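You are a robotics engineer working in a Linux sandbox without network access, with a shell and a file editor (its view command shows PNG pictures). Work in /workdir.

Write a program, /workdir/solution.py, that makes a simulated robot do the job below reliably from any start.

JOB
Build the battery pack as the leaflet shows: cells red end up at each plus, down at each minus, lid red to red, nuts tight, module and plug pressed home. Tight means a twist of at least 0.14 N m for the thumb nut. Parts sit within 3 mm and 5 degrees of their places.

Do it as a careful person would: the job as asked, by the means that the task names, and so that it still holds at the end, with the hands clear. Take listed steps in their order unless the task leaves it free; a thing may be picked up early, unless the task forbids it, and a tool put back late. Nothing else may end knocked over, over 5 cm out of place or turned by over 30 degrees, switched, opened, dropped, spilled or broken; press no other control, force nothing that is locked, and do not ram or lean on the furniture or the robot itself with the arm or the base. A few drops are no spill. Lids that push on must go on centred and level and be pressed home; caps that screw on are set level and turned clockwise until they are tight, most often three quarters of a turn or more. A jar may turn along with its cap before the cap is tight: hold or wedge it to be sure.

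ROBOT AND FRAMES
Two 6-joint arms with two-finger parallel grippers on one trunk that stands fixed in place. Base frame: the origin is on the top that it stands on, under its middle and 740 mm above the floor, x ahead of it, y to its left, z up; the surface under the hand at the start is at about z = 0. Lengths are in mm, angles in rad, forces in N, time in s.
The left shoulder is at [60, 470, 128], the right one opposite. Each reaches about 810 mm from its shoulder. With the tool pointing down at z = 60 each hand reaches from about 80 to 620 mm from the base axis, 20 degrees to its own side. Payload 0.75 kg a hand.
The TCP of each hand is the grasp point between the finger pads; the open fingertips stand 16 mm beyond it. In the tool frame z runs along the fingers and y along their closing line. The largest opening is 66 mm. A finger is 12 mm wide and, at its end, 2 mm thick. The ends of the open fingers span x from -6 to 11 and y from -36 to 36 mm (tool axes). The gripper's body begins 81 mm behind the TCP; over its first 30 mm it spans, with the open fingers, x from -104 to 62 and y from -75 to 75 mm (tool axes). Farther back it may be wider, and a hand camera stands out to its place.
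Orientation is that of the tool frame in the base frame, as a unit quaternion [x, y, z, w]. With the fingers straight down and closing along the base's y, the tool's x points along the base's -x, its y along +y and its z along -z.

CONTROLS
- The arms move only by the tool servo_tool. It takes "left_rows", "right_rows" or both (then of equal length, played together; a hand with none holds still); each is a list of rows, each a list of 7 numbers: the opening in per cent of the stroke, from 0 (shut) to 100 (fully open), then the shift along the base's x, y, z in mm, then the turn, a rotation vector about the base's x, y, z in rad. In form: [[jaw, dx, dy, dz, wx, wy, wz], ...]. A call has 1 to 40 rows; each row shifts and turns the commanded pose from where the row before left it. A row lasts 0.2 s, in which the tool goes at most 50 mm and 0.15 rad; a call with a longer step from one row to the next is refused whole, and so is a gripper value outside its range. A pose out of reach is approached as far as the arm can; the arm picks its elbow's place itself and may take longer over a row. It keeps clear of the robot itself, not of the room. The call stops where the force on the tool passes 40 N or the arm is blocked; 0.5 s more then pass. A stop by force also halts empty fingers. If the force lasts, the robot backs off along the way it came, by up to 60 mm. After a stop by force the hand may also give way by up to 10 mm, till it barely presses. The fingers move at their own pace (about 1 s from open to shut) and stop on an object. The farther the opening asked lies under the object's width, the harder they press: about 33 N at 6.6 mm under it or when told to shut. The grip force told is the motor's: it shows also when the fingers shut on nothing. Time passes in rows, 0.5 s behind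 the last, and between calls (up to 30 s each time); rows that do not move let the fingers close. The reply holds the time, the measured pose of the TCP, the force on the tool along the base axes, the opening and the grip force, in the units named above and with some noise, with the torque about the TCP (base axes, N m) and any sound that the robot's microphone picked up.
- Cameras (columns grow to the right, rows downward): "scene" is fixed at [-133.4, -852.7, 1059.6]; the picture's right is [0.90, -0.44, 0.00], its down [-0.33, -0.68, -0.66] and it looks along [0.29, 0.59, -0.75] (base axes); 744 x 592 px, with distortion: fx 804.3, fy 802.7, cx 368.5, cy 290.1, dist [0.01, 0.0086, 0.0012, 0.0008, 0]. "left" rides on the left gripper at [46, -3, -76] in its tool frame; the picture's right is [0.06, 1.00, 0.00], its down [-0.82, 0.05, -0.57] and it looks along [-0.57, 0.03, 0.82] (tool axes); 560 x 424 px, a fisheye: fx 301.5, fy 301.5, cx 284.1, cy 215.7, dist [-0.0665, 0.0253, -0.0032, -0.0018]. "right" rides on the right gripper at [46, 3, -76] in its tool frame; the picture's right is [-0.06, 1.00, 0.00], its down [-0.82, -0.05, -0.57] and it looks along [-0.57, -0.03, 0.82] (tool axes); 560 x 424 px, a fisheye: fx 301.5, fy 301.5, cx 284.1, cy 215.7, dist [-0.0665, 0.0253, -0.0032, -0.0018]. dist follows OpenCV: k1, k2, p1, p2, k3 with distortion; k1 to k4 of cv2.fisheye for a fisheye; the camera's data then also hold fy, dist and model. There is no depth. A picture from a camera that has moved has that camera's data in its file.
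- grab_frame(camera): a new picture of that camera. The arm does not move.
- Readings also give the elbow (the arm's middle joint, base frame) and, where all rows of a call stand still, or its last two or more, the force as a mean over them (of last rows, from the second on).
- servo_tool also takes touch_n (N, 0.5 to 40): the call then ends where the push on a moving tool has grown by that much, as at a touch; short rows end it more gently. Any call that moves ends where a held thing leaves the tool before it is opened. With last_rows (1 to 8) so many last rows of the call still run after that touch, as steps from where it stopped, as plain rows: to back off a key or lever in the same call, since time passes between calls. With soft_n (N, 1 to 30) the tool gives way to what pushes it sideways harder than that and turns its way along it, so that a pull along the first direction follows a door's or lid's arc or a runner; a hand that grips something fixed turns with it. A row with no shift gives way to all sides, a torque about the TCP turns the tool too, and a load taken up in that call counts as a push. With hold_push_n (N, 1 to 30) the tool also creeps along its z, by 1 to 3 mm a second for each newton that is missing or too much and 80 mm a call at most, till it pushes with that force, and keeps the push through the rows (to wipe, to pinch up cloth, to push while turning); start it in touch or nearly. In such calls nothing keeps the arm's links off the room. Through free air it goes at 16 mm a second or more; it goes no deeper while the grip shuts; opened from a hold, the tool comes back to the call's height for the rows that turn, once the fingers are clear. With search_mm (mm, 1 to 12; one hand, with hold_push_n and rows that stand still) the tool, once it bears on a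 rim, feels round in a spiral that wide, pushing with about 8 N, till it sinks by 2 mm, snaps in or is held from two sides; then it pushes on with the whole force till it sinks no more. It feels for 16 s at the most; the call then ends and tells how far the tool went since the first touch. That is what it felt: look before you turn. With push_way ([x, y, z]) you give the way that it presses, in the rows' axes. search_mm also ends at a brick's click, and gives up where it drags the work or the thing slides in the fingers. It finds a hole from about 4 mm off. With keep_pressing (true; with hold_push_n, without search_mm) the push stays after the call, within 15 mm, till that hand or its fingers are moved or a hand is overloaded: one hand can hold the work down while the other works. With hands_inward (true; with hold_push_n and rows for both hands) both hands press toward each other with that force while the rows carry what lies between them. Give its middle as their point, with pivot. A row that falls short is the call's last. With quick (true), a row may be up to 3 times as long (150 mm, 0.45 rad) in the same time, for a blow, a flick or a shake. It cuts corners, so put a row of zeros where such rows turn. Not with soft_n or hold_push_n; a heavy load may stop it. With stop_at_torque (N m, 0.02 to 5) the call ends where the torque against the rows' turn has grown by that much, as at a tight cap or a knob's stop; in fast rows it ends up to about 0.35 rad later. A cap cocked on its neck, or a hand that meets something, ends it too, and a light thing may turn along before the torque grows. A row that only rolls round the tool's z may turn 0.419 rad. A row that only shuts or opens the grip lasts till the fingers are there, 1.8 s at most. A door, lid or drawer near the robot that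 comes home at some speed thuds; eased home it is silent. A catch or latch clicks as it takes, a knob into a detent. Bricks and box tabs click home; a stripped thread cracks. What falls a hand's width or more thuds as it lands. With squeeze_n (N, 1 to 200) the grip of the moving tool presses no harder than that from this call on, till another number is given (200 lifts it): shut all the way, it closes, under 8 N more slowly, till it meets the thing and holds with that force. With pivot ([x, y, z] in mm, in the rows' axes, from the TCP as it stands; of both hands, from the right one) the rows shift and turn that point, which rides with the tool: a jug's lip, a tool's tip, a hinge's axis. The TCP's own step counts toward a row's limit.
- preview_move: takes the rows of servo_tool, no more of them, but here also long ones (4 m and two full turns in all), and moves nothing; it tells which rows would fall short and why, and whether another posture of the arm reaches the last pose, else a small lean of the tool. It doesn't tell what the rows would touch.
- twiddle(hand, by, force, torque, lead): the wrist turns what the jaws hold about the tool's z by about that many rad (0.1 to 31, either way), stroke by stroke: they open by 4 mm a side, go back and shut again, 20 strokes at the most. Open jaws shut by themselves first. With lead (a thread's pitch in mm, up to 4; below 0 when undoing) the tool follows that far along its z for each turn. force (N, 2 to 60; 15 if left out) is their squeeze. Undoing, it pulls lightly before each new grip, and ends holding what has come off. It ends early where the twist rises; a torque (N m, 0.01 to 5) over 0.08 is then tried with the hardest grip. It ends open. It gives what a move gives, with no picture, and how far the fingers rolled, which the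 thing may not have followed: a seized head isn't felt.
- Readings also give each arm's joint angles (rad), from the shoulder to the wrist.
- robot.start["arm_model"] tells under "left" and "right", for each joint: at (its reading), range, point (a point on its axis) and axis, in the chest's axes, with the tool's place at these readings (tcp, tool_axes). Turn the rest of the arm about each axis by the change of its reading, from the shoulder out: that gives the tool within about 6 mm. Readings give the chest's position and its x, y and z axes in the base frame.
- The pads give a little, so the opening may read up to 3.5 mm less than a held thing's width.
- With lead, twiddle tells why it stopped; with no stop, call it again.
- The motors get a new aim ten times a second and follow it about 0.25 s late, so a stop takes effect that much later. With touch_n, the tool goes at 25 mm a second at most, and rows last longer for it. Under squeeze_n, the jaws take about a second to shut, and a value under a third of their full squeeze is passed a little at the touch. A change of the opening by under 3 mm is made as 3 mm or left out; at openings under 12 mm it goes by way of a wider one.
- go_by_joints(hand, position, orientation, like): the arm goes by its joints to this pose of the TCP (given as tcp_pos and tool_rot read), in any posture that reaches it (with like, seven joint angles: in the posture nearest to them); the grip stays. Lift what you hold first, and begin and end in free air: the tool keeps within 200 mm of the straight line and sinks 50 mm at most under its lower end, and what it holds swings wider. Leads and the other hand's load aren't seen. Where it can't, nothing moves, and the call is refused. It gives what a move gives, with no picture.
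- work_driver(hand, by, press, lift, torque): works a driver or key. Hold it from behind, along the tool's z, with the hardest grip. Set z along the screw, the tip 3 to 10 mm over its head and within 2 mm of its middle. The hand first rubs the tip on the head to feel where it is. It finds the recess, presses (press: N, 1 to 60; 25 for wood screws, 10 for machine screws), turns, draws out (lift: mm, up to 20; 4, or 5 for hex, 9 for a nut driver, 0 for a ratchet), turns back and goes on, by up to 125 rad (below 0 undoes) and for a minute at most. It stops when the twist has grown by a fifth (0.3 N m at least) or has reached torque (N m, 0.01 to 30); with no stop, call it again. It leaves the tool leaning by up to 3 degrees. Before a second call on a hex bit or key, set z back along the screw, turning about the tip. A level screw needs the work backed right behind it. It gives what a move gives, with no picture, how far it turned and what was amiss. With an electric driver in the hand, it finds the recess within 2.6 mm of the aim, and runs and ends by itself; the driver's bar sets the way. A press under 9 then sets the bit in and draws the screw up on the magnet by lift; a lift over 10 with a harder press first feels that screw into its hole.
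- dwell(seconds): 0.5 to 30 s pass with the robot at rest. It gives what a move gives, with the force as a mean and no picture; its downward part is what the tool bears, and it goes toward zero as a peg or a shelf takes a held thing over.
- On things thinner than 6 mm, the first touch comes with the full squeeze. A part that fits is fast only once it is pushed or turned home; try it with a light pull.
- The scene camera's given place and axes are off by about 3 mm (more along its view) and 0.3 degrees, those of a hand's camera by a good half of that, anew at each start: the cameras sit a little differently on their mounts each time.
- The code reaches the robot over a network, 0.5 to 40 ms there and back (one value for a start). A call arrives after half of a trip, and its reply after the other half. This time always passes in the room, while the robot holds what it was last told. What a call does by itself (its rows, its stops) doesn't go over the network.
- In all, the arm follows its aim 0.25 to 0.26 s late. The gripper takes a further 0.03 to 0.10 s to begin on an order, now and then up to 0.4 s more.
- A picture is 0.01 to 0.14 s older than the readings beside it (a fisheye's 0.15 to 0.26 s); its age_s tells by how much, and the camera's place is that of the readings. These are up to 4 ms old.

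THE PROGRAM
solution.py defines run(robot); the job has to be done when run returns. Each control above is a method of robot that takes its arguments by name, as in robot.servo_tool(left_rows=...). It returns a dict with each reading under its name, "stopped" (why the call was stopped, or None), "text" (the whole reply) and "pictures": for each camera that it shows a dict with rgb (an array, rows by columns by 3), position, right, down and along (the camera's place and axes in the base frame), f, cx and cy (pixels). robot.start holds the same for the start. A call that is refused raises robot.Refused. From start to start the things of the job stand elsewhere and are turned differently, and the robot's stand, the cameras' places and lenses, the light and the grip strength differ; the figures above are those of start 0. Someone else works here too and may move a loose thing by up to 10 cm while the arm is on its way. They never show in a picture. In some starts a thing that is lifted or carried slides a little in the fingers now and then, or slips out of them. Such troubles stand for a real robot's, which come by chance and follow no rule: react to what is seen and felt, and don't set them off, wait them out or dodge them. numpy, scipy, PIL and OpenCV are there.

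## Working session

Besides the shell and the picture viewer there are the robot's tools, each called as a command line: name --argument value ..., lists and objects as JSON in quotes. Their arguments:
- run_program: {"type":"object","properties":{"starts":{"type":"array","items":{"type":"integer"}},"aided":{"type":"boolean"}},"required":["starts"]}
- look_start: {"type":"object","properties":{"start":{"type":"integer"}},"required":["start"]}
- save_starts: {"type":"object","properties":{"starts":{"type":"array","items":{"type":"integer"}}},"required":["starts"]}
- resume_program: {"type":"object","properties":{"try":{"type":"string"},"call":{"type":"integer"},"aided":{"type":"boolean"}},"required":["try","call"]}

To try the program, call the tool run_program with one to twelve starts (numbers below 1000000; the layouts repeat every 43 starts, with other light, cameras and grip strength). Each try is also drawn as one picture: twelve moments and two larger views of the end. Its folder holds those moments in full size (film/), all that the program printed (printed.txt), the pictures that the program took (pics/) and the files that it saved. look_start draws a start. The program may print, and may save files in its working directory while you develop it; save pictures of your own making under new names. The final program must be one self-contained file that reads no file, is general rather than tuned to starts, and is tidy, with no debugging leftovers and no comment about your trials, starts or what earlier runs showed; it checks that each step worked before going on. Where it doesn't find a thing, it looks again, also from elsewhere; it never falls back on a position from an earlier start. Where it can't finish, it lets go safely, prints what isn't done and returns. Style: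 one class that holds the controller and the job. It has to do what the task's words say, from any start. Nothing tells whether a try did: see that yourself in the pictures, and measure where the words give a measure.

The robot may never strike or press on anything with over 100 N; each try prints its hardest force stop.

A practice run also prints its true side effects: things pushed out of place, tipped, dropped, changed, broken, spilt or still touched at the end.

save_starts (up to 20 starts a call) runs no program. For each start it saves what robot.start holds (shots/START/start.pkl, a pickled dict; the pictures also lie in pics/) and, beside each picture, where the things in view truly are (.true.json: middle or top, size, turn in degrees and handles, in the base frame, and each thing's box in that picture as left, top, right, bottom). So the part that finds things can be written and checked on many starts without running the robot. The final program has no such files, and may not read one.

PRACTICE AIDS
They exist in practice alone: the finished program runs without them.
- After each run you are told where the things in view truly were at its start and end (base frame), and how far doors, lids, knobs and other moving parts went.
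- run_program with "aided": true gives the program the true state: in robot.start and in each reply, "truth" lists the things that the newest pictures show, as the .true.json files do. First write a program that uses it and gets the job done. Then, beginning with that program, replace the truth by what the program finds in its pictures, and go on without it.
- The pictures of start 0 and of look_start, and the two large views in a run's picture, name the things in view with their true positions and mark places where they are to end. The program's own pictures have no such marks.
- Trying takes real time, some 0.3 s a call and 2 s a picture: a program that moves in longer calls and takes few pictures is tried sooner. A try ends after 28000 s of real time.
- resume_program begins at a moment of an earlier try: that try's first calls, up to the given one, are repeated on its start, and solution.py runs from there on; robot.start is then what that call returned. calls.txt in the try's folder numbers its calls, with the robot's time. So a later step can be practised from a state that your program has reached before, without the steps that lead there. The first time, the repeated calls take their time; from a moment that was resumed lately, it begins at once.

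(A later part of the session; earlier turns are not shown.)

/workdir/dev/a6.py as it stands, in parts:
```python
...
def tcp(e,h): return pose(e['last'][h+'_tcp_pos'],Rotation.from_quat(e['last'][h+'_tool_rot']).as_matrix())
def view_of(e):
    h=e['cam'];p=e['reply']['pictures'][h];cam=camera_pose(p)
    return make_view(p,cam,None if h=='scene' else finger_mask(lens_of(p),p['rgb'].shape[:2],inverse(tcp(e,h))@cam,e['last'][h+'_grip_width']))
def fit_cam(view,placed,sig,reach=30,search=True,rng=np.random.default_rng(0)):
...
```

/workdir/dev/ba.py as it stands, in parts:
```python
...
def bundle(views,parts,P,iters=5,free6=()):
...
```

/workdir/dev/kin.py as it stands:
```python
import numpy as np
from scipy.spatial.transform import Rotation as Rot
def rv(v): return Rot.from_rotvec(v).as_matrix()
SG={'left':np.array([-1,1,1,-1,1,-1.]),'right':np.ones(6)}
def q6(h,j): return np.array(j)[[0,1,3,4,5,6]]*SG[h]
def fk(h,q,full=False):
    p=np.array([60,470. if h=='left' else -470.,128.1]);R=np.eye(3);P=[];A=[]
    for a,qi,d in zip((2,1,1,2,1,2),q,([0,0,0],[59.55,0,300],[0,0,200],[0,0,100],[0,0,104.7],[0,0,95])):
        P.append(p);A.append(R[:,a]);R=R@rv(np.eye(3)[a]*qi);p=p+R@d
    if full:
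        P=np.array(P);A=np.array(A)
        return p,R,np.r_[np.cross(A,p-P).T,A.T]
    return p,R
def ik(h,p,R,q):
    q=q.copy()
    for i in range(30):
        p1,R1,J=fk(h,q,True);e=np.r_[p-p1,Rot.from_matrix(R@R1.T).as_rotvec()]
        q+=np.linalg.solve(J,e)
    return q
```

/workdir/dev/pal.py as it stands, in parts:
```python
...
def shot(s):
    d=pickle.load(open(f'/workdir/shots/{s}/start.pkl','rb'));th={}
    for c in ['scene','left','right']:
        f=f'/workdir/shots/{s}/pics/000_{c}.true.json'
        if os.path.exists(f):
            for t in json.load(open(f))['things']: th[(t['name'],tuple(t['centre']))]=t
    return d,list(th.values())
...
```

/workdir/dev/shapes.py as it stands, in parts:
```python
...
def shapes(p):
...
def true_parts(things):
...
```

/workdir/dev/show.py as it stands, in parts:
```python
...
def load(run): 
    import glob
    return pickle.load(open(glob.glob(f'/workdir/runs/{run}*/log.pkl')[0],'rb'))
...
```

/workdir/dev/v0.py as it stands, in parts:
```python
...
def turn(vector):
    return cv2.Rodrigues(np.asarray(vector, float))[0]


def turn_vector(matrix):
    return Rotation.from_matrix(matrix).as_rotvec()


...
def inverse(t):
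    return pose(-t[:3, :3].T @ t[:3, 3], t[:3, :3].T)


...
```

run_program --starts '[4,21,28,35]' --aided true

```text
start 4: the program ran to its end; ended at 228 s after 205 calls; force stops 0; side effects: none; picture: runs/008_start4/film.png
truly, at the start (base frame, mm): cell cradle middle [246.0, 34.0, 45.0], turned -90.0 degrees; teal cell middle [184.0, 251.0, 38.0], turned -65.0 degrees; teal cell middle [131.0, 268.0, 38.0], turned -15.0 degrees; teal cell middle [164.0, 200.0, 38.0], turned 35.0 degrees; teal cell middle [148.0, 234.0, 38.0], turned 85.0 degrees; teal cell middle [289.0, 329.0, 9.0], turned 11.0 degrees; teal cell middle [200.0, 217.0, 38.0], turned -175.0 degrees; yellow cell spacer middle [119.0, -115.0, 6.0], turned -44.0 degrees; contact lid middle [282.0, -250.0, 10.0], turned -81.0 degrees; thumb nut middle [324.0, -80.0, 8.0], turned 117.0 degrees; thumb nut middle [340.0, -219.0, 8.0], turned -103.0 degrees; blue protection module middle [287.0, 454.0, 9.0], turned 109.0 degrees; orange link plug middle [464.0, -217.0, 6.0], turned -162.0 degrees; battery pack leaflet middle [550.0, 44.0, 133.0], turned -94.0 degrees; cell stand middle [166.0, 243.0, 10.0], turned -65.0 degrees
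truly, at the end (base frame, mm): cell cradle middle [246.0, 34.0, 45.0], turned -90.0 degrees; teal cell middle [184.0, 251.0, 38.0], turned -65.0 degrees; teal cell middle [131.0, 268.0, 38.0], turned -15.0 degrees; teal cell middle [164.0, 200.0, 38.0], turned 35.0 degrees; teal cell middle [148.0, 234.0, 38.0], turned 85.0 degrees; teal cell middle [289.0, 329.0, 9.0], turned 11.0 degrees; teal cell middle [200.0, 217.0, 38.0], turned -175.0 degrees; yellow cell spacer middle [119.0, -115.0, 6.0], turned -44.0 degrees; contact lid middle [282.0, -250.0, 10.0], turned -81.0 degrees; thumb nut middle [324.0, -80.0, 8.0], turned 117.0 degrees; thumb nut middle [340.0, -219.0, 8.0], turned -103.0 degrees; blue protection module middle [287.0, 454.0, 9.0], turned 109.0 degrees; orange link plug middle [464.0, -217.0, 6.0], turned -162.0 degrees; cell stand middle [166.0, 243.0, 10.0], turned -65.0 degrees
2.8 205.3 199. ] err [ 0.2 -5.6  1.4] [ 0.19 -0.12  0.04] None F [0.8, -2.1, 1.0] dt 0.4 []
left move [199.8 313.2 163.8] err [-0.6  3.8  4.1] [-0.59  0.36  0.54] None F [1.5, -1.4, 0.7] dt 0.6 []
left move [207.8 313.2 163.8] err [-4.3  2.5 -2.9] [-0.48  0.   -0.13] None F [-0.9, 0.8, -1.5] dt 0.2 []
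left move [199.8 313.2 163.8] err [ 3.4 -1.6  1.3] [ 0.57 -0.35 -0.2 ] None F [1.3, -1.0, 1.3] dt 0.5 []
left move [191.8 313.2 163.8] err [ 2.1 -1.1 -0. ] [-0.16  0.04  0.38] None F [1.4, -1.4, 0.5] dt 0.3 []
left move [199.8 313.2 163.8] err [-2.7  2.5 -2.1] [-0.39  0.16 -0.11] None F [-0.9, 0.8, -1.5] dt 0.4 []
left move [199.8 321.2 163.8] err [-2.1 -1.  -0.4] [ 0.07  0.13 -0.11] None F [-2.1, 0.2, -1.0] dt 0.3 []
left move [199.8 313.2 163.8] err [ 1.9  0.5 -0.2] [0.31 0.69 0.04] None F [-0.6, 0.6, -1.7] dt 0.3 []
left move [199.8 305.2 163.8] err [ 2.3 -1.1  2.9] [-0.4  -0.65 -0.06] None F [1.4, 0.2, 0.5] dt 0.3 []
left move [199.8 313.2 163.8] err [-0.7 -0.   0.9] [ 0.03 -0.61  0.  ] None F [-0.6, -1.0, 1.3] dt 0.4 []
left move [199.8 313.2 171.8] err [-2.3  0.8 -5.6] [ 0.56  0.78 -0.35] None F [-0.1, 0.3, -2.2] dt 0.3 []
left move [199.8 313.2 163.8] err [-0.7 -0.   2. ] [-0.26  0.02  0.33] None F [-1.6, 0.7, -0.9] dt 0.3 []
left move [199.8 313.2 155.8] err [ 2.2 -0.9  4.1] [-0.29 -0.53  0.28] None F [-0.7, 0.2, 1.3] dt 0.2 []
left move [199.8 313.2 163.8] err [ 1.6 -0.4 -0.6] [-0.12 -0.08 -0.17] None F [2.6, -0.3, 0.8] dt 0.3 []
left move [187.2 260.4 189.4] err [-2.1  2.6 -3.3] [ 0.53  0.62 -0.12] None F [-0.2, 1.7, -1.2] dt 0.5 []
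left move [173.  208.  185.6] err [0.9 0.2 0. ] [0.2  1.23 0.88] None F [-0.7, 2.3, -1.0] dt 1.0 []
left move [181.4 220.6 205. ] err [ 0.6 -2.4  0.3] [ 1.66 -0.38 -1.11] None F [1.8, -2.4, 1.0] dt 1.1 []
left move [188.8 232.9 194.3] err [-1.2 -1.3  2.6] [-0.21 -0.46 -0.1 ] None F [0.1, -0.9, 1.2] dt 0.4 []
left move [183.  242.1 195.7] err [ 1.6  0.4 -1.1] [0.27 0.64 1.06] None F [1.8, -2.1, 0.9] dt 0.3 []
left move [178.4 252.6 164.6] err [-2.5 -0.1  0.2] [ 0.75 -0.81 -1.22] None F [1.1, -3.2, 0.7] dt 0.7 []
left move [148.3 257.  168.3] err [ 1.  -0.2  0.3] [-0.49  0.72  1.47] None F [1.0, -2.8, 1.0] dt 0.5 []
left move [120.6 261.5 141.8] err [1.2 0.7 1.5] [ 0.18  0.3  -0.34] None F [0.3, -2.9, 0.8] dt 0.6 []
left move [121.8 262.2 200. ] err [-2.   2.4 -2.4] [ 0.53 -0.88 -1.2 ] None F [-1.2, 1.7, -1.5] dt 0.7 []
left move [200. 376. 260.] err [-0.2 -2.6  0.3] [-0.1   0.5   0.57] None F [-0.6, -0.1, -1.9] dt 0.5 []

start 21: the program ran to its end; ended at 173 s after 162 calls; force stops 0; side effects: none; picture: runs/008_start21/film.png
truly, at the start (base frame, mm): cell cradle middle [299.0, 63.0, 45.0], turned 159.0 degrees; teal cell middle [207.0, 226.0, 38.0], turned -113.0 degrees; teal cell middle [185.0, 276.0, 38.0], turned -63.0 degrees; teal cell middle [155.0, 207.0, 38.0], turned -13.0 degrees; teal cell middle [170.0, 242.0, 38.0], turned 37.0 degrees; teal cell middle [310.0, 260.0, 9.0], turned -53.0 degrees; teal cell middle [192.0, 191.0, 38.0], turned 137.0 degrees; yellow cell spacer middle [95.0, 7.0, 6.0], turned -101.0 degrees; contact lid middle [185.0, -131.0, 10.0], turned -87.0 degrees; thumb nut middle [271.0, -171.0, 8.0], turned 92.0 degrees; thumb nut middle [369.0, -113.0, 8.0], turned -42.0 degrees; blue protection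 module middle [290.0, 374.0, 9.0], turned -18.0 degrees; orange link plug middle [440.0, -201.0, 6.0], turned -79.0 degrees; battery pack leaflet middle [537.0, 96.0, 133.0], turned -95.0 degrees; cell stand middle [188.0, 234.0, 10.0], turned -113.0 degrees
truly, at the end (base frame, mm): cell cradle middle [299.0, 63.0, 45.0], turned 159.0 degrees; teal cell middle [207.0, 226.0, 38.0], turned -113.0 degrees; teal cell middle [185.0, 276.0, 38.0], turned -63.0 degrees; teal cell middle [155.0, 207.0, 38.0], turned -13.0 degrees; teal cell middle [170.0, 242.0, 38.0], turned 37.0 degrees; teal cell middle [310.0, 260.0, 9.0], turned -53.0 degrees; teal cell middle [192.0, 191.0, 38.0], turned 137.0 degrees; yellow cell spacer middle [95.0, 7.0, 6.0], turned -101.0 degrees; contact lid middle [185.0, -131.0, 10.0], turned -87.0 degrees; thumb nut middle [271.0, -171.0, 8.0], turned 92.0 degrees; thumb nut middle [369.0, -113.0, 8.0], turned -42.0 degrees; blue protection module middle [290.0, 374.0, 9.0], turned -18.0 degrees; orange link plug middle [440.0, -201.0, 6.0], turned -79.0 degrees; cell stand middle [188.0, 234.0, 10.0], turned -113.0 degrees
19.  241.7 138.7] err [-1.5 -1.7  0.2] [ 0.07 -0.13 -0.41] None F [2.0, -2.5, -0.4] dt 0.2 []
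left move [227.  241.7 138.7] err [-3.5  2.2 -0.6] [-0.41  0.16 -0.43] None F [-2.7, 2.3, -0.3] dt 0.3 []
left move [227.  249.7 138.7] err [-0.1  0.8 -0.4] [ 0.09 -0.47  0.22] None F [-1.9, 1.8, -0.7] dt 0.2 []
left move [227.  241.7 138.7] err [ 1.4  0.7 -1. ] [0.18 0.56 0.25] None F [-0.7, 1.9, -1.3] dt 0.4 []
left move [227.  233.7 138.7] err [ 1.  -0.4 -1.8] [ 0.37  0.76 -0.47] None F [0.3, -0.6, -1.5] dt 0.3 []
left move [227.  241.7 138.7] err [ 0.7 -3.4  3. ] [-0.46 -0.84  0.1 ] None F [1.0, -2.1, -0.4] dt 0.3 []
left move [227.  241.7 146.7] err [ 0.1  0.6 -1.5] [ 0.03 -0.1  -0.48] None F [2.0, -1.5, -1.6] dt 0.2 []
left move [227.  241.7 138.7] err [0.7 0.2 5.8] [-0.51 -0.18  0.75] None F [0.7, 0.3, 1.7] dt 0.3 []
left move [227.  241.7 130.7] err [0.9 0.3 0.3] [-0.3  -0.08  0.5 ] None F [0.9, -0.5, 2.0] dt 0.2 []
left move [227.  241.7 138.7] err [-1.6  1.2 -7.1] [ 0.94  0.37 -0.62] None F [2.7, -0.9, -1.8] dt 0.3 []
left move [210.3 224.8 164.8] err [-1.7  0.7 -2.8] [ 0.61  0.57 -0.48] None F [0.6, 0.4, -2.3] dt 0.3 []
left move [195.2 206.6 168.1] err [2.2 0.4 5.1] [-0.9   1.27  0.94] None F [-1.8, 2.4, -0.7] dt 0.9 []
left move [160.8 215.2 187.3] err [ 1.6 -4.4 -0.9] [ 0.98 -0.59 -0.74] None F [1.8, -2.7, 0.7] dt 0.7 []
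left move [124.3 223.5 171.4] err [0.  0.7 4.6] [-0.42 -0.71 -0.3 ] None F [-0.5, 0.1, 1.9] dt 0.8 []
left move [122.3 238.8 177.7] err [-2.4  3.1 -4.7] [ 0.9  -0.27  0.34] None F [0.2, 2.5, -1.3] dt 0.5 []
left move [120.3 253.4 149.3] err [ 1.2 -1.6  3.4] [-0.01 -0.18 -0.41] None F [0.1, -1.9, 1.5] dt 0.5 []
left move [168.8 244.5 159.6] err [-2.8  2.1 -1.9] [0.08 0.35 0.44] None F [-1.9, 2.2, -0.4] dt 0.7 []
left move [216.1 237.1 136.5] err [-0.2 -1.   0.4] [-0.09  0.59  0.01] None F [-2.1, 1.4, -1.0] dt 2.1 []
left move [198.6 265.5 170.1] err [ 3.8 -3.2 -0. ] [ 0.26 -0.02 -0.48] None F [2.1, -2.5, -0.2] dt 0.5 []
left move [181.4 294.9 173.4] err [-2.3 -0.1  1.1] [ 0.07 -0.31  0.34] None F [0.3, -1.4, 0.9] dt 0.5 []
left move [172.5 235.1 174.9] err [-0.4  4.9 -4.2] [-0.06 -0.1   0.19] None F [-0.3, 1.9, -2.2] dt 0.7 []
left move [165.8 175.4 145.2] err [ 1.5 -0.6 -0.3] [ 0.3   0.28 -0.19] None F [-0.8, 4.1, -1.1] dt 0.9 []
left move [167.3 174.8 200. ] err [ 0.6 -4.1  0. ] [ 0.81 -0.21  0.5 ] None F [0.8, -2.2, 0.2] dt 0.6 []
left move [200. 376. 260.] err [-0.2 -1.6  3.2] [-1.1  -1.01 -0.13] None F [0.9, -1.2, 0.8] dt 0.7 []

start 28: the program ran to its end; ended at 231 s after 208 calls; force stops 0; side effects: none; picture: runs/008_start28/film.png
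truly, at the start (base frame, mm): cell cradle middle [267.0, 36.0, 45.0], turned 102.0 degrees; teal cell middle [225.0, 226.0, 38.0], turned -88.0 degrees; teal cell middle [184.0, 262.0, 38.0], turned -38.0 degrees; teal cell middle [186.0, 186.0, 38.0], turned 12.0 degrees; teal cell middle [185.0, 224.0, 38.0], turned 62.0 degrees; teal cell middle [348.0, 247.0, 9.0], turned 65.0 degrees; teal cell middle [226.0, 188.0, 38.0], turned 162.0 degrees; yellow cell spacer middle [108.0, -153.0, 6.0], turned -99.0 degrees; contact lid middle [243.0, -182.0, 10.0], turned -57.0 degrees; thumb nut middle [420.0, -82.0, 8.0], turned -11.0 degrees; thumb nut middle [342.0, -193.0, 8.0], turned 152.0 degrees; blue protection module middle [205.0, 406.0, 9.0], turned -119.0 degrees; orange link plug middle [460.0, -278.0, 6.0], turned 172.0 degrees; cell stand middle [205.0, 225.0, 10.0], turned -88.0 degrees; battery pack leaflet middle [559.0, 2.0, 133.0], turned -90.0 degrees
truly, at the end (base frame, mm): cell cradle middle [267.0, 36.0, 45.0], turned 102.0 degrees; teal cell middle [225.0, 226.0, 38.0], turned -88.0 degrees; teal cell middle [184.0, 262.0, 38.0], turned -38.0 degrees; teal cell middle [186.0, 186.0, 38.0], turned 12.0 degrees; teal cell middle [185.0, 224.0, 38.0], turned 62.0 degrees; teal cell middle [348.0, 247.0, 9.0], turned 65.0 degrees; teal cell middle [226.0, 188.0, 38.0], turned 162.0 degrees; yellow cell spacer middle [108.0, -153.0, 6.0], turned -99.0 degrees; contact lid middle [243.0, -182.0, 10.0], turned -57.0 degrees; thumb nut middle [420.0, -82.0, 8.0], turned -11.0 degrees; thumb nut middle [342.0, -193.0, 8.0], turned 152.0 degrees; blue protection module middle [205.0, 406.0, 9.0], turned -119.0 degrees; orange link plug middle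 [460.0, -278.0, 6.0], turned 172.0 degrees; cell stand middle [205.0, 225.0, 10.0], turned -88.0 degrees
9.8 298.2 163.8] err [-3.9  3.7 -2.1] [-0.44  0.25 -0.03] None F [-1.6, 1.7, -1.9] dt 0.3 []
left move [231.8 298.2 163.8] err [ 3.7 -3.4  2.2] [ 0.4  -0.3   0.02] None F [2.0, -1.9, 1.1] dt 0.3 []
left move [223.8 298.2 163.8] err [0.8 0.1 0.6] [-0.11 -0.03  0.07] None F [1.6, -1.8, 0.8] dt 0.5 []
left move [231.8 298.2 163.8] err [-3.5  2.6 -2.8] [-0.27  0.02 -0.05] None F [-2.3, 1.3, -1.1] dt 0.4 []
left move [231.8 306.2 163.8] err [-1.3 -1.3 -0.1] [ 0.37  0.04 -0.11] None F [-3.3, 0.1, -0.9] dt 0.2 []
left move [231.8 298.2 163.8] err [ 5.4 -0.2  2.5] [-0.39 -0.19 -0.09] None F [2.4, -0.8, 1.1] dt 0.4 []
left move [231.8 290.2 163.8] err [ 0.8 -0.2  0.1] [0.15 0.28 0.17] None F [3.0, -0.5, 1.1] dt 0.3 []
left move [231.8 298.2 163.8] err [-4.4 -0.3 -0.4] [ 0.2  -0.2  -0.15] None F [-1.4, -0.3, 0.2] dt 0.3 []
left move [231.8 298.2 171.8] err [-1.4  1.1 -5.4] [ 0.    0.77 -0.57] None F [-0.1, 0.6, -2.6] dt 0.3 []
left move [231.8 298.2 163.8] err [0.3 0.4 2.8] [-0.27 -0.31  0.85] None F [-2.7, 1.8, -1.5] dt 0.3 []
left move [231.8 298.2 155.8] err [2.1 0.2 2.2] [ 0.06 -0.31  0.47] None F [-0.8, 0.0, 1.0] dt 0.3 []
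left move [231.8 298.2 163.8] err [ 1.3 -0.3 -2.9] [ 0.13  0.47 -0.54] None F [0.7, 0.2, -0.7] dt 0.7 []
left move [224.2 244.4 188.2] err [-1.3  2.1  0.6] [ 0.33 -0.58 -0.88] None F [-1.9, 1.6, -1.8] dt 0.5 []
left move [215.4 190.9 185.6] err [ 2.2 -1.4  0.6] [0.41 1.02 0.71] None F [-2.1, 3.8, -0.8] dt 1.2 []
left move [189.7 242.5 187.3] err [ 1.6 -3.2  1.9] [ 1.31 -0.48 -0.36] None F [2.1, -2.0, 1.6] dt 1.0 []
left move [161.8 295.5 158.4] err [-2.3 -0.2  2.1] [-0.26  0.   -0.19] None F [-0.2, -1.9, 1.2] dt 0.7 []
left move [194.1 256.2 192.4] err [-2.2  3.4 -4.3] [ 0.14 -0.21 -0.46] None F [-1.6, 2.5, -1.2] dt 0.5 []
left move [228.7 217.2 194.3] err [ 0.6 -0.5 -0. ] [ 0.46 -0.07 -0.12] None F [-1.0, 2.4, -1.5] dt 0.4 []
left move [222.8 226.3 194.4] err [ 3.9 -2.5  1.1] [-0.06  0.82  1.23] None F [1.6, -3.7, 1.7] dt 0.4 []
left move [216.4 235.8 164.6] err [-2.9 -0.4  0.2] [ 0.83 -1.03 -1.54] None F [1.4, -2.9, 1.0] dt 0.7 []
left move [185.8 237.2 168.3] err [ 2.8 -0.3  1. ] [-0.47  0.8   1.74] None F [1.8, -2.3, 0.6] dt 0.5 []
left move [158.  239.  141.8] err [-0.7  1.2  1.6] [ 0.26  0.12 -0.52] None F [1.2, -2.4, 1.0] dt 0.6 []
left move [157.3 240.2 200. ] err [-3.   2.3 -3.2] [ 0.44 -0.38 -1.19] None F [-2.3, 2.1, -1.8] dt 0.6 []
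left move [200. 376. 260.] err [-0.2 -4.2 -1.1] [0.14 0.08 1.04] None F [-0.3, -1.1, -2.4] dt 0.7 []

start 35: the program ran to its end; ended at 260 s after 217 calls; force stops 0; side effects: none; picture: runs/008_start35/film.png
truly, at the start (base frame, mm): cell cradle middle [230.0, 5.0, 45.0], turned -14.0 degrees; teal cell middle [350.0, 176.0, 38.0], turned -120.0 degrees; teal cell middle [335.0, 228.0, 38.0], turned -70.0 degrees; teal cell middle [297.0, 163.0, 38.0], turned -20.0 degrees; teal cell middle [316.0, 196.0, 38.0], turned 30.0 degrees; teal cell middle [159.0, 294.0, 9.0], turned -136.0 degrees; teal cell middle [331.0, 143.0, 38.0], turned 130.0 degrees; yellow cell spacer middle [207.0, -227.0, 6.0], turned 107.0 degrees; contact lid middle [289.0, -245.0, 10.0], turned -90.0 degrees; thumb nut middle [339.0, -158.0, 8.0], turned -36.0 degrees; thumb nut middle [206.0, -93.0, 8.0], turned -92.0 degrees; blue protection module middle [253.0, 384.0, 9.0], turned 11.0 degrees; orange link plug middle [339.0, -108.0, 6.0], turned -165.0 degrees; cell stand middle [333.0, 186.0, 10.0], turned -120.0 degrees; battery pack leaflet middle [530.0, 46.0, 133.0], turned -93.0 degrees
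truly, at the end (base frame, mm): cell cradle middle [230.0, 5.0, 45.0], turned -14.0 degrees; teal cell middle [350.0, 176.0, 38.0], turned -120.0 degrees; teal cell middle [335.0, 228.0, 38.0], turned -70.0 degrees; teal cell middle [297.0, 163.0, 38.0], turned -20.0 degrees; teal cell middle [316.0, 196.0, 38.0], turned 30.0 degrees; teal cell middle [159.0, 294.0, 9.0], turned -136.0 degrees; teal cell middle [331.0, 143.0, 38.0], turned 130.0 degrees; yellow cell spacer middle [207.0, -227.0, 6.0], turned 107.0 degrees; contact lid middle [289.0, -245.0, 10.0], turned -90.0 degrees; thumb nut middle [339.0, -158.0, 8.0], turned -36.0 degrees; thumb nut middle [206.0, -93.0, 8.0], turned -92.0 degrees; blue protection module middle [253.0, 384.0, 9.0], turned 11.0 degrees; orange link plug middle [339.0, -108.0, 6.0], turned -165.0 degrees; cell stand middle [333.0, 186.0, 10.0], turned -120.0 degrees
163.8] err [ 1.5 -0.4  1.1] [ 0.15 -0.25  0.32] None F [3.3, -2.9, 1.4] dt 0.3 []
left move [342.3 263.4 163.8] err [-3.   2.8  0.1] [-0.38 -0.3  -0.28] None F [-2.9, 1.5, -1.3] dt 0.3 []
left move [342.3 271.4 163.8] err [-2.4 -2.7  0.1] [ 0.13  0.02 -0.33] None F [-3.1, -0.3, -0.7] dt 0.3 []
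left move [342.3 263.4 163.8] err [ 6.   1.3 -1. ] [-0.38  0.62  0.72] None F [2.8, -1.4, 0.4] dt 0.4 []
left move [342.3 255.4 163.8] err [-0.6 -0.6  0.4] [ 0.15 -0.09 -0.62] None F [2.8, -1.1, 0.3] dt 0.3 []
left move [342.3 263.4 163.8] err [-4.7 -1.   1. ] [ 0.22 -0.21 -0.19] None F [-2.8, 0.3, -1.2] dt 0.4 []
left move [342.3 263.4 171.8] err [-0.4 -1.1 -4.9] [ 0.3   0.46 -0.15] None F [0.2, -0.2, -1.6] dt 0.2 []
left move [342.3 263.4 163.8] err [0.8 0.7 5.2] [-0.39 -0.59  0.74] None F [-2.1, 0.3, -0.9] dt 0.3 []
left move [342.3 263.4 155.8] err [-0.1  0.6  0.8] [-0.02 -0.12 -0.2 ] None F [-2.5, 0.5, -0.8] dt 0.3 []
left move [342.3 263.4 163.8] err [ 2.7  0.5 -5.3] [ 0.15  0.34 -0.32] None F [2.9, -0.3, 0.6] dt 0.4 []
left move [348.  209.5 187. ] err [-1.8  2.1  2.8] [ 0.23 -0.35 -0.39] None F [-2.9, 2.5, -2.2] dt 0.5 []
left move [350.9 155.1 185.6] err [ 1.1 -0.4  0.5] [-0.01  1.85  1.05] None F [-3.0, 3.0, -1.8] dt 1.1 []
left move [313.4 199.7 187.2] err [ 2.8 -2.5 -2.1] [ 2.33  0.5  -0.54] None F [3.4, -2.9, 1.7] dt 0.8 []
left move [274.8 244.7 158.4] err [-3.3 -1.7  6.1] [-0.48 -0.09 -0.01] None F [1.5, -2.5, 1.3] dt 0.5 []
left move [314.7 213.4 194.4] err [-2.3  2.  -3.9] [ 0.18 -0.45 -0.54] None F [-3.1, 3.0, -0.4] dt 0.5 []
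left move [357.9 183.8 194.3] err [2.6 0.7 0.9] [ 0.12  0.11 -0.34] None F [-2.8, 3.0, -2.1] dt 0.6 []
left move [322.9 214.8 180.3] err [ 4.3 -1.2 -1.5] [-0.09  0.66  1.61] None F [2.9, -2.4, 0.9] dt 0.3 []
left move [285.3 245.1 135.4] err [-5.4 -0.8  1.7] [-0.24 -0.21 -0.77] None F [1.4, -2.4, 0.8] dt 0.7 []
left move [310.8 221.7 165.8] err [-2.5  4.4 -1.4] [ 0.39 -0.54 -0.79] None F [-1.9, 2.1, -1.3] dt 0.6 []
left move [341.6 199.1 164.6] err [-0.5 -2.  -1. ] [0.93 0.02 0.04] None F [-3.7, 2.3, -1.5] dt 0.6 []
left move [312.6 193.  167.7] err [ 6.1 -2.  -1.5] [-0.47  0.95  1.31] None F [2.4, -2.8, 0.6] dt 0.6 []
left move [284.1 188.8 141.8] err [-1.9  2.   2.7] [-0.07  0.63 -0.51] None F [1.3, -3.5, -1.0] dt 0.7 []
left move [282.2 190.8 200. ] err [-2.8  1.1  0.8] [ 0.66 -0.78 -1.41] None F [-2.5, 1.8, -1.6] dt 0.6 []
left move [200. 376. 260.] err [ 4.6 -5.8  5.6] [-0.67 -0.29  1.18] None F [1.2, -1.9, 2.0] dt 0.6 []
```

```bash
ls /workdir/runs
```

```text
002_start1
005_start0
006_start0
007_start0
008_start21
008_start28
008_start35
008_start4
```

```bash
cd /workdir; export OMP_NUM_THREADS=1; cat > dev/a8.py <<'E'
from ba import *
from kin import fk,ik,q6
P,_,_=pickle.load(open('/workdir/dev/ba6.pkl','rb'));P['stud_r']=2.4
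SH=shapes(P);out={}
for s in map(int,sys.argv[1:]):
    L=[e for e in load(f'008_start{s}') if e['cam']!='scene']
    parts=true_parts(shot(s)[1]);parts=[p for p in parts if not(p[0]=='cell' and p[1][2,3]<20)];placed=[(SH[k],T) for k,T in parts]
    views=[];E=[]
    for e in L:
        v=view_of(e);v.read=v.camera.copy();r=fit_cam(v,placed,np.r_[5,5,5,.04,.04,.04])
        if r and r[0]>.4: views.append(v);E.append(e)
    print(s,len(L),len(views))
    Pn,parts,H=bundle(views,parts,P,3)
    placed=[(shapes(Pn)[k],T) for k,T in parts];rec=[]
    for v,e in zip(views,E):
        h=e['cam'];T=tcp(e,h);c=v.camera.copy();fit_cam(v,placed,np.r_[5,5,5,.04,.04,.04],search=False)
        rec.append(dict(h=h,T=T,read=v.read,cam=c,H=v.H,tag=e['tag'],q=ik(h,T[:3,3],T[:3,:3],q6(h,e['last'][h+'_joint angles'])),F=e['last'][h+'_force']+e['last'][h+'_torque']))
    pickle.dump(rec,open(f'/workdir/dev/cal{s}.pkl','wb'))
E
(python3 dev/a8.py 4 21 > /tmp/g1) & python3 dev/a8.py 28 35 >/tmp/g2; wait; cat /tmp/g1 /tmp/g2 | sed 's/([0-9.]*)//g' | grep -v '^[01] '
cat > dev/a9.py <<'E'
from pal import *
from kin import fk
for s in (4,35):
  for r in pickle.load(open(f'/workdir/dev/cal{s}.pkl','rb')):
    if r['h']=='left' and s==35: continue
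    T=r['T'];M=inverse(T)@r['read'];Tt=r['cam']@inverse(M);A=turn([0,0,-r['q'][0]])
    print(s,r['h'][0],r['tag'][:6],r['q'].round(1),'dp',(A@(Tt[:3,3]-T[:3,3])).round(1),'dR',np.degrees(A@turn_vector(Tt[:3,:3]@T[:3,:3].T)).round(2))
E
python3 dev/a9.py | head -48
```

```text
4 65 65
2 65203 0.1896392475789989
plate_t=5.46, blk_l=137.46, blk_w=30.67, blk_h=23.18, pitch=22.15, hole_r=10.22, post_x=79.25, post_r=5.21, post_h=63.23, stud_r=1.77, mark_y=-25.12, mark_w=16.54, mark_l=16.44, bar_l=10.97, bar_w=2.69, red_x=-93.33, red_w=9.47, red_l=60.97, sp_r=10.20, sp_r2=3.47, lid_t=9.88, pcb_l=134.08, pcb_w=27.38, pcb_t=1.00, lid_r=3.45, lred_x=-68.28, lred_y=7.43, h1_x=-22.00, h1_y=8.70, h1_l=36.67, h1_w=9.31, h2_x=-22.30, h2_y=-8.57, h2_l=23.84, h2_w=9.40, s_x=36.18, s_l=18.21, s_w=11.85, wall=1.79, lid_h=18.69, nut_r=10.11, nut_z=6.65, nut_r2=6.64, nut_hole=2.68, m_z0=8.07, m_z1=9.28, can_x=-4.98, can_l=29.36, can_w=12.52, can_h=18.16, chip_x=16.25, chip_l=7.23, chip_w=5.12, pl_t=8.11, pl_tl=14.29, pl_tw=7.30, pl_b=22.51, pl_l=18.61, pl_w=11.09, cell_r=8.97, band0=25.30, band1=31.01, cell_red=8.03, cell_tip=3.24, cell_neg=6.81, st_r=10.10
21 51 51
2 49183 0.21127046612260117
plate_t=3.05, blk_l=137.68, blk_w=30.61, blk_h=20.72, pitch=22.17, hole_r=10.32, post_x=79.59, post_r=5.21, post_h=60.98, stud_r=2.02, mark_y=-25.33, mark_w=16.37, mark_l=16.53, bar_l=10.91, bar_w=2.57, red_x=-93.23, red_w=9.65, red_l=61.04, sp_r=10.28, sp_r2=3.55, lid_t=10.10, pcb_l=134.79, pcb_w=27.63, pcb_t=1.00, lid_r=3.67, lred_x=-68.29, lred_y=7.32, h1_x=-21.97, h1_y=8.82, h1_l=36.94, h1_w=9.30, h2_x=-21.90, h2_y=-8.57, h2_l=24.65, h2_w=9.47, s_x=35.76, s_l=16.81, s_w=11.25, wall=1.48, lid_h=18.67, nut_r=10.16, nut_z=6.51, nut_r2=6.94, nut_hole=2.83, m_z0=9.90, m_z1=11.14, can_x=-4.30, can_l=30.17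, can_w=6.19, can_h=18.89, chip_x=16.33, chip_l=7.29, chip_w=4.98, pl_t=8.12, pl_tl=13.98, pl_tw=7.14, pl_b=22.51, pl_l=18.61, pl_w=11.09, cell_r=8.95, band0=24.89, band1=30.79, cell_red=8.21, cell_tip=3.29, cell_neg=7.06, st_r=10.58
28 66 66
2 61168 0.1632242323103339
plate_t=4.84, blk_l=137.55, blk_w=30.49, blk_h=22.65, pitch=22.12, hole_r=10.36, post_x=78.96, post_r=4.96, post_h=63.26, stud_r=1.79, mark_y=-25.43, mark_w=16.14, mark_l=16.46, bar_l=10.92, bar_w=2.57, red_x=-93.41, red_w=9.54, red_l=60.98, sp_r=10.24, sp_r2=3.47, lid_t=10.53, pcb_l=134.10, pcb_w=27.13, pcb_t=1.00, lid_r=3.46, lred_x=-68.20, lred_y=7.36, h1_x=-21.85, h1_y=8.39, h1_l=36.73, h1_w=9.37, h2_x=-21.97, h2_y=-8.73, h2_l=23.98, h2_w=10.03, s_x=36.30, s_l=18.19, s_w=12.02, wall=1.88, lid_h=19.79, nut_r=10.26, nut_z=7.19, nut_r2=6.71, nut_hole=2.70, m_z0=8.38, m_z1=9.74, can_x=-4.95, can_l=29.30, can_w=11.68, can_h=18.81, chip_x=16.10, chip_l=7.15, chip_w=5.06, pl_t=8.12, pl_tl=14.13, pl_tw=7.22, pl_b=22.31, pl_l=18.56, pl_w=11.23, cell_r=8.92, band0=25.22, band1=31.04, cell_red=7.93, cell_tip=3.24, cell_neg=6.95, st_r=10.13
35 69 69
2 71240 0.17349066748519842
plate_t=4.67, blk_l=137.52, blk_w=30.72, blk_h=22.39, pitch=22.15, hole_r=10.38, post_x=79.31, post_r=5.19, post_h=62.41, stud_r=1.76, mark_y=-25.33, mark_w=16.38, mark_l=16.47, bar_l=10.96, bar_w=2.68, red_x=-93.38, red_w=9.26, red_l=61.05, sp_r=10.20, sp_r2=3.46, lid_t=10.34, pcb_l=134.16, pcb_w=27.15, pcb_t=1.00, lid_r=3.48, lred_x=-68.39, lred_y=7.39, h1_x=-21.95, h1_y=8.62, h1_l=36.78, h1_w=9.62, h2_x=-22.03, h2_y=-8.76, h2_l=24.28, h2_w=10.18, s_x=35.97, s_l=16.94, s_w=12.09, wall=1.95, lid_h=19.33, nut_r=10.11, nut_z=6.17, nut_r2=7.05, nut_hole=2.69, m_z0=8.11, m_z1=9.79, can_x=-5.06, can_l=29.31, can_w=12.51, can_h=18.16, chip_x=16.29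, chip_l=7.24, chip_w=5.17, pl_t=8.07, pl_tl=13.96, pl_tw=6.82, pl_b=22.51, pl_l=18.43, pl_w=11.11, cell_r=8.81, band0=25.24, band1=31.05, cell_red=7.82, cell_tip=3.26, cell_neg=6.92, st_r=10.22
4 r cell c [ 1.4  0.1  1.8 -0.4  0.9  0.3] dp [5.6 4.2 6.3] dR [-2.36 -0.93  1.  ]
4 r same [ 1.4  0.1  1.8 -0.4  0.9  0.4] dp [6.2 4.  6.7] dR [-2.34 -0.98  1.09]
4 r same [ 1.5  0.1  1.8 -0.4  0.9  0.3] dp [6.  4.5 6.7] dR [-2.09 -0.91  1.04]
4 r same [ 1.4  0.1  1.8 -0.4  0.9  0.3] dp [5.9 3.8 6.5] dR [-2.31 -0.94  1.01]
4 r same [ 1.5  0.   1.8 -0.4  0.9  0.4] dp [5.8 4.  6.7] dR [-2.32 -1.08  1.04]
4 r same [ 1.4  0.1  1.8 -0.4  0.9  0.3] dp [6.1 4.  6.7] dR [-2.22 -0.91  0.94]
4 r same [ 1.5  0.1  1.8 -0.4  0.9  0.4] dp [6.5 4.4 6.8] dR [-2.35 -1.02  1.09]
4 r cell c [1.1 0.4 1.2 0.1 1.3 0.9] dp [2.4 1.5 0.1] dR [-3.12 -0.29 -0.15]
4 r cell c [ 1.5  0.6  1.  -0.4  1.5  1.1] dp [5.8 3.8 5.4] dR [-3.37 -1.26 -0.18]
4 r cell c [ 1.1  0.4  1.3  0.2  1.3 -0.8] dp [ 3.3  0.8 -1.6] dR [-3.3  -0.08  0.04]
4 r cell c [ 1.1  0.3  1.4  0.2  1.2 -0.3] dp [2.6 1.7 1.1] dR [-3.48 -0.26 -0.06]
4 r cell c [ 1.1  0.3  1.6  0.2  0.9 -0.4] dp [2.3 2.3 0.1] dR [-2.95 -0.15  0.61]
4 r contac [ 0.9 -0.6  2.4 -0.1  0.9  0.7] dp [1.9 0.4 2.7] dR [-3.13 -1.14  0.53]
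4 r same [ 0.9 -0.5  2.4 -0.1  0.9  0.7] dp [1.9 0.7 2.6] dR [-3.14 -1.16  0.69]
4 r same [ 0.9 -0.5  2.4 -0.1  0.9  0.7] dp [1.6 0.7 2.7] dR [-3.36 -1.06  0.56]
4 r same [ 0.9 -0.5  2.4 -0.1  0.9  0.7] dp [2.  1.1 2.3] dR [-3.26 -1.01  0.55]
4 r same [ 0.9 -0.6  2.4 -0.1  0.9  0.7] dp [2.4 1.1 2.7] dR [-3.29 -0.95  0.54]
4 r same [ 0.9 -0.5  2.4 -0.1  0.9  0.7] dp [2.  0.9 2.5] dR [-3.13 -1.02  0.54]
4 r same [ 0.9 -0.5  2.4 -0.1  0.9  0.7] dp [2.1 0.7 2.7] dR [-3.15 -0.98  0.63]
4 r contac [ 1.   0.2  1.7 -0.3  1.6  1.9] dp [4.1 1.  2.8] dR [-4.11 -1.57  1.05]
4 r contac [ 0.3 -0.2  2.2  0.5  1.2 -1.2] dp [-4.1 -2.7 -6. ] dR [-3.43 -0.47  0.98]
4 r contac [0.4 0.  1.9 0.3 1.4 0.7] dp [-2.5 -2.8 -3.6] dR [-3.8  -0.43  0.51]
4 r contac [ 1.  -0.1  1.9 -0.2  1.3 -0.2] dp [ 5.2 -1.9  3.5] dR [-2.94 -1.08  0.56]
4 r contac [ 0.2 -0.1  2.2  0.6  1.3 -2.5] dp [-4.5 -1.6 -5.9] dR [-4.01 -0.15  1.23]
4 r contac [ 0.7 -0.1  2.   0.1  1.2 -0.6] dp [ 2.1 -2.4 -0.3] dR [-3.35 -0.79  0.71]
4 r yellow [ 1.  -0.3  2.2  0.5  1.  -0.9] dp [-0.4 -1.4 -3.9] dR [-2.79  0.08  0.84]
4 r same [ 0.9 -0.3  2.3  0.5  1.  -0.9] dp [-0.4 -1.4 -3.8] dR [-2.84  0.24  0.87]
4 r same [ 1.  -0.3  2.2  0.5  1.  -0.9] dp [-0.3 -1.4 -3.5] dR [-2.85  0.1   0.76]
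4 r same [ 0.9 -0.3  2.2  0.6  1.  -0.9] dp [-0.7 -1.2 -4.1] dR [-2.89  0.15  0.81]
4 r same [ 1.  -0.3  2.3  0.5  1.  -0.9] dp [-0.3 -1.8 -3.7] dR [-2.82  0.07  0.87]
4 r same [ 0.9 -0.3  2.2  0.5  1.  -0.9] dp [-0.4 -1.2 -3.6] dR [-2.9   0.13  0.77]
4 r same [ 1.  -0.3  2.3  0.5  1.  -0.9] dp [-0.4 -1.7 -3.9] dR [-2.82  0.18  0.9 ]
4 r yellow [ 1.4  0.3  1.5  0.   1.5 -0.9] dp [ 6.3 -2.2 -0. ] dR [-3.35 -0.44  0.34]
4 r yellow [ 1.4  0.4  1.3  0.1  1.7 -0.5] dp [ 5.4 -1.8 -0.2] dR [-3.78 -0.46  0.17]
4 r yellow [1.3 0.1 1.9 0.1 1.2 0.5] dp [ 3.  -2.1  0. ] dR [-2.77 -0.34  0.68]
4 r yellow [ 1.5  0.5  1.3 -0.1  1.7  0.2] dp [ 6.  -1.4  2. ] dR [-3.39 -0.77  0.32]
4 r yellow [ 1.5  0.2  1.5 -0.1  1.6  2.2] dp [6.3 0.5 2.4] dR [-3.65 -0.79  0.38]
4 r yellow [ 1.2  0.1  1.7  0.3  1.4 -0.5] dp [ 3.3 -2.  -2.3] dR [-3.31 -0.06  0.25]
4 l cell c [-1.2  0.5  1.1  0.   1.6 -0.4] dp [ 1.7 -8.2  0.1] dR [-1.7  -1.52  3.51]
4 l same [-1.2  0.5  1.1  0.   1.6 -0.4] dp [ 2.4 -8.  -0.1] dR [-1.63 -1.51  3.48]
4 l same [-1.2  0.5  1.1  0.   1.6 -0.4] dp [ 1.9 -8.2  0.3] dR [-1.8  -1.44  3.5 ]
4 l same [-1.2  0.5  1.1  0.   1.6 -0.4] dp [ 2.  -8.1  0.3] dR [-1.73 -1.47  3.52]
4 l same [-1.2  0.5  1.1  0.   1.6 -0.5] dp [ 1.8 -8.   0.3] dR [-1.73 -1.52  3.51]
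4 l same [-1.2  0.5  1.1 -0.   1.6 -0.4] dp [ 1.9 -8.4  0.6] dR [-1.76 -1.5   3.5 ]
4 l same [-1.2  0.5  1.1  0.   1.6 -0.4] dp [ 1.8 -8.1  0.1] dR [-1.73 -1.53  3.51]
4 l cell c [-1.2  0.2  1.6  0.1  1.2 -2.7] dp [ 2.6 -9.1  0.9] dR [-2.56 -1.85  3.86]
4 l cell c [-1.2  0.1  1.8  0.   0.9  0.3] dp [-0.5 -5.6  1.8] dR [-2.57 -1.56  4.19]
4 l cell c [-1.2  0.3  1.4  0.1  1.4  0.6] dp [ 2.  -7.8  0.5] dR [-1.97 -1.6   3.51]Exception ignored on flushing sys.stdout:
BrokenPipeError: [Errno 32] Broken pipe
```

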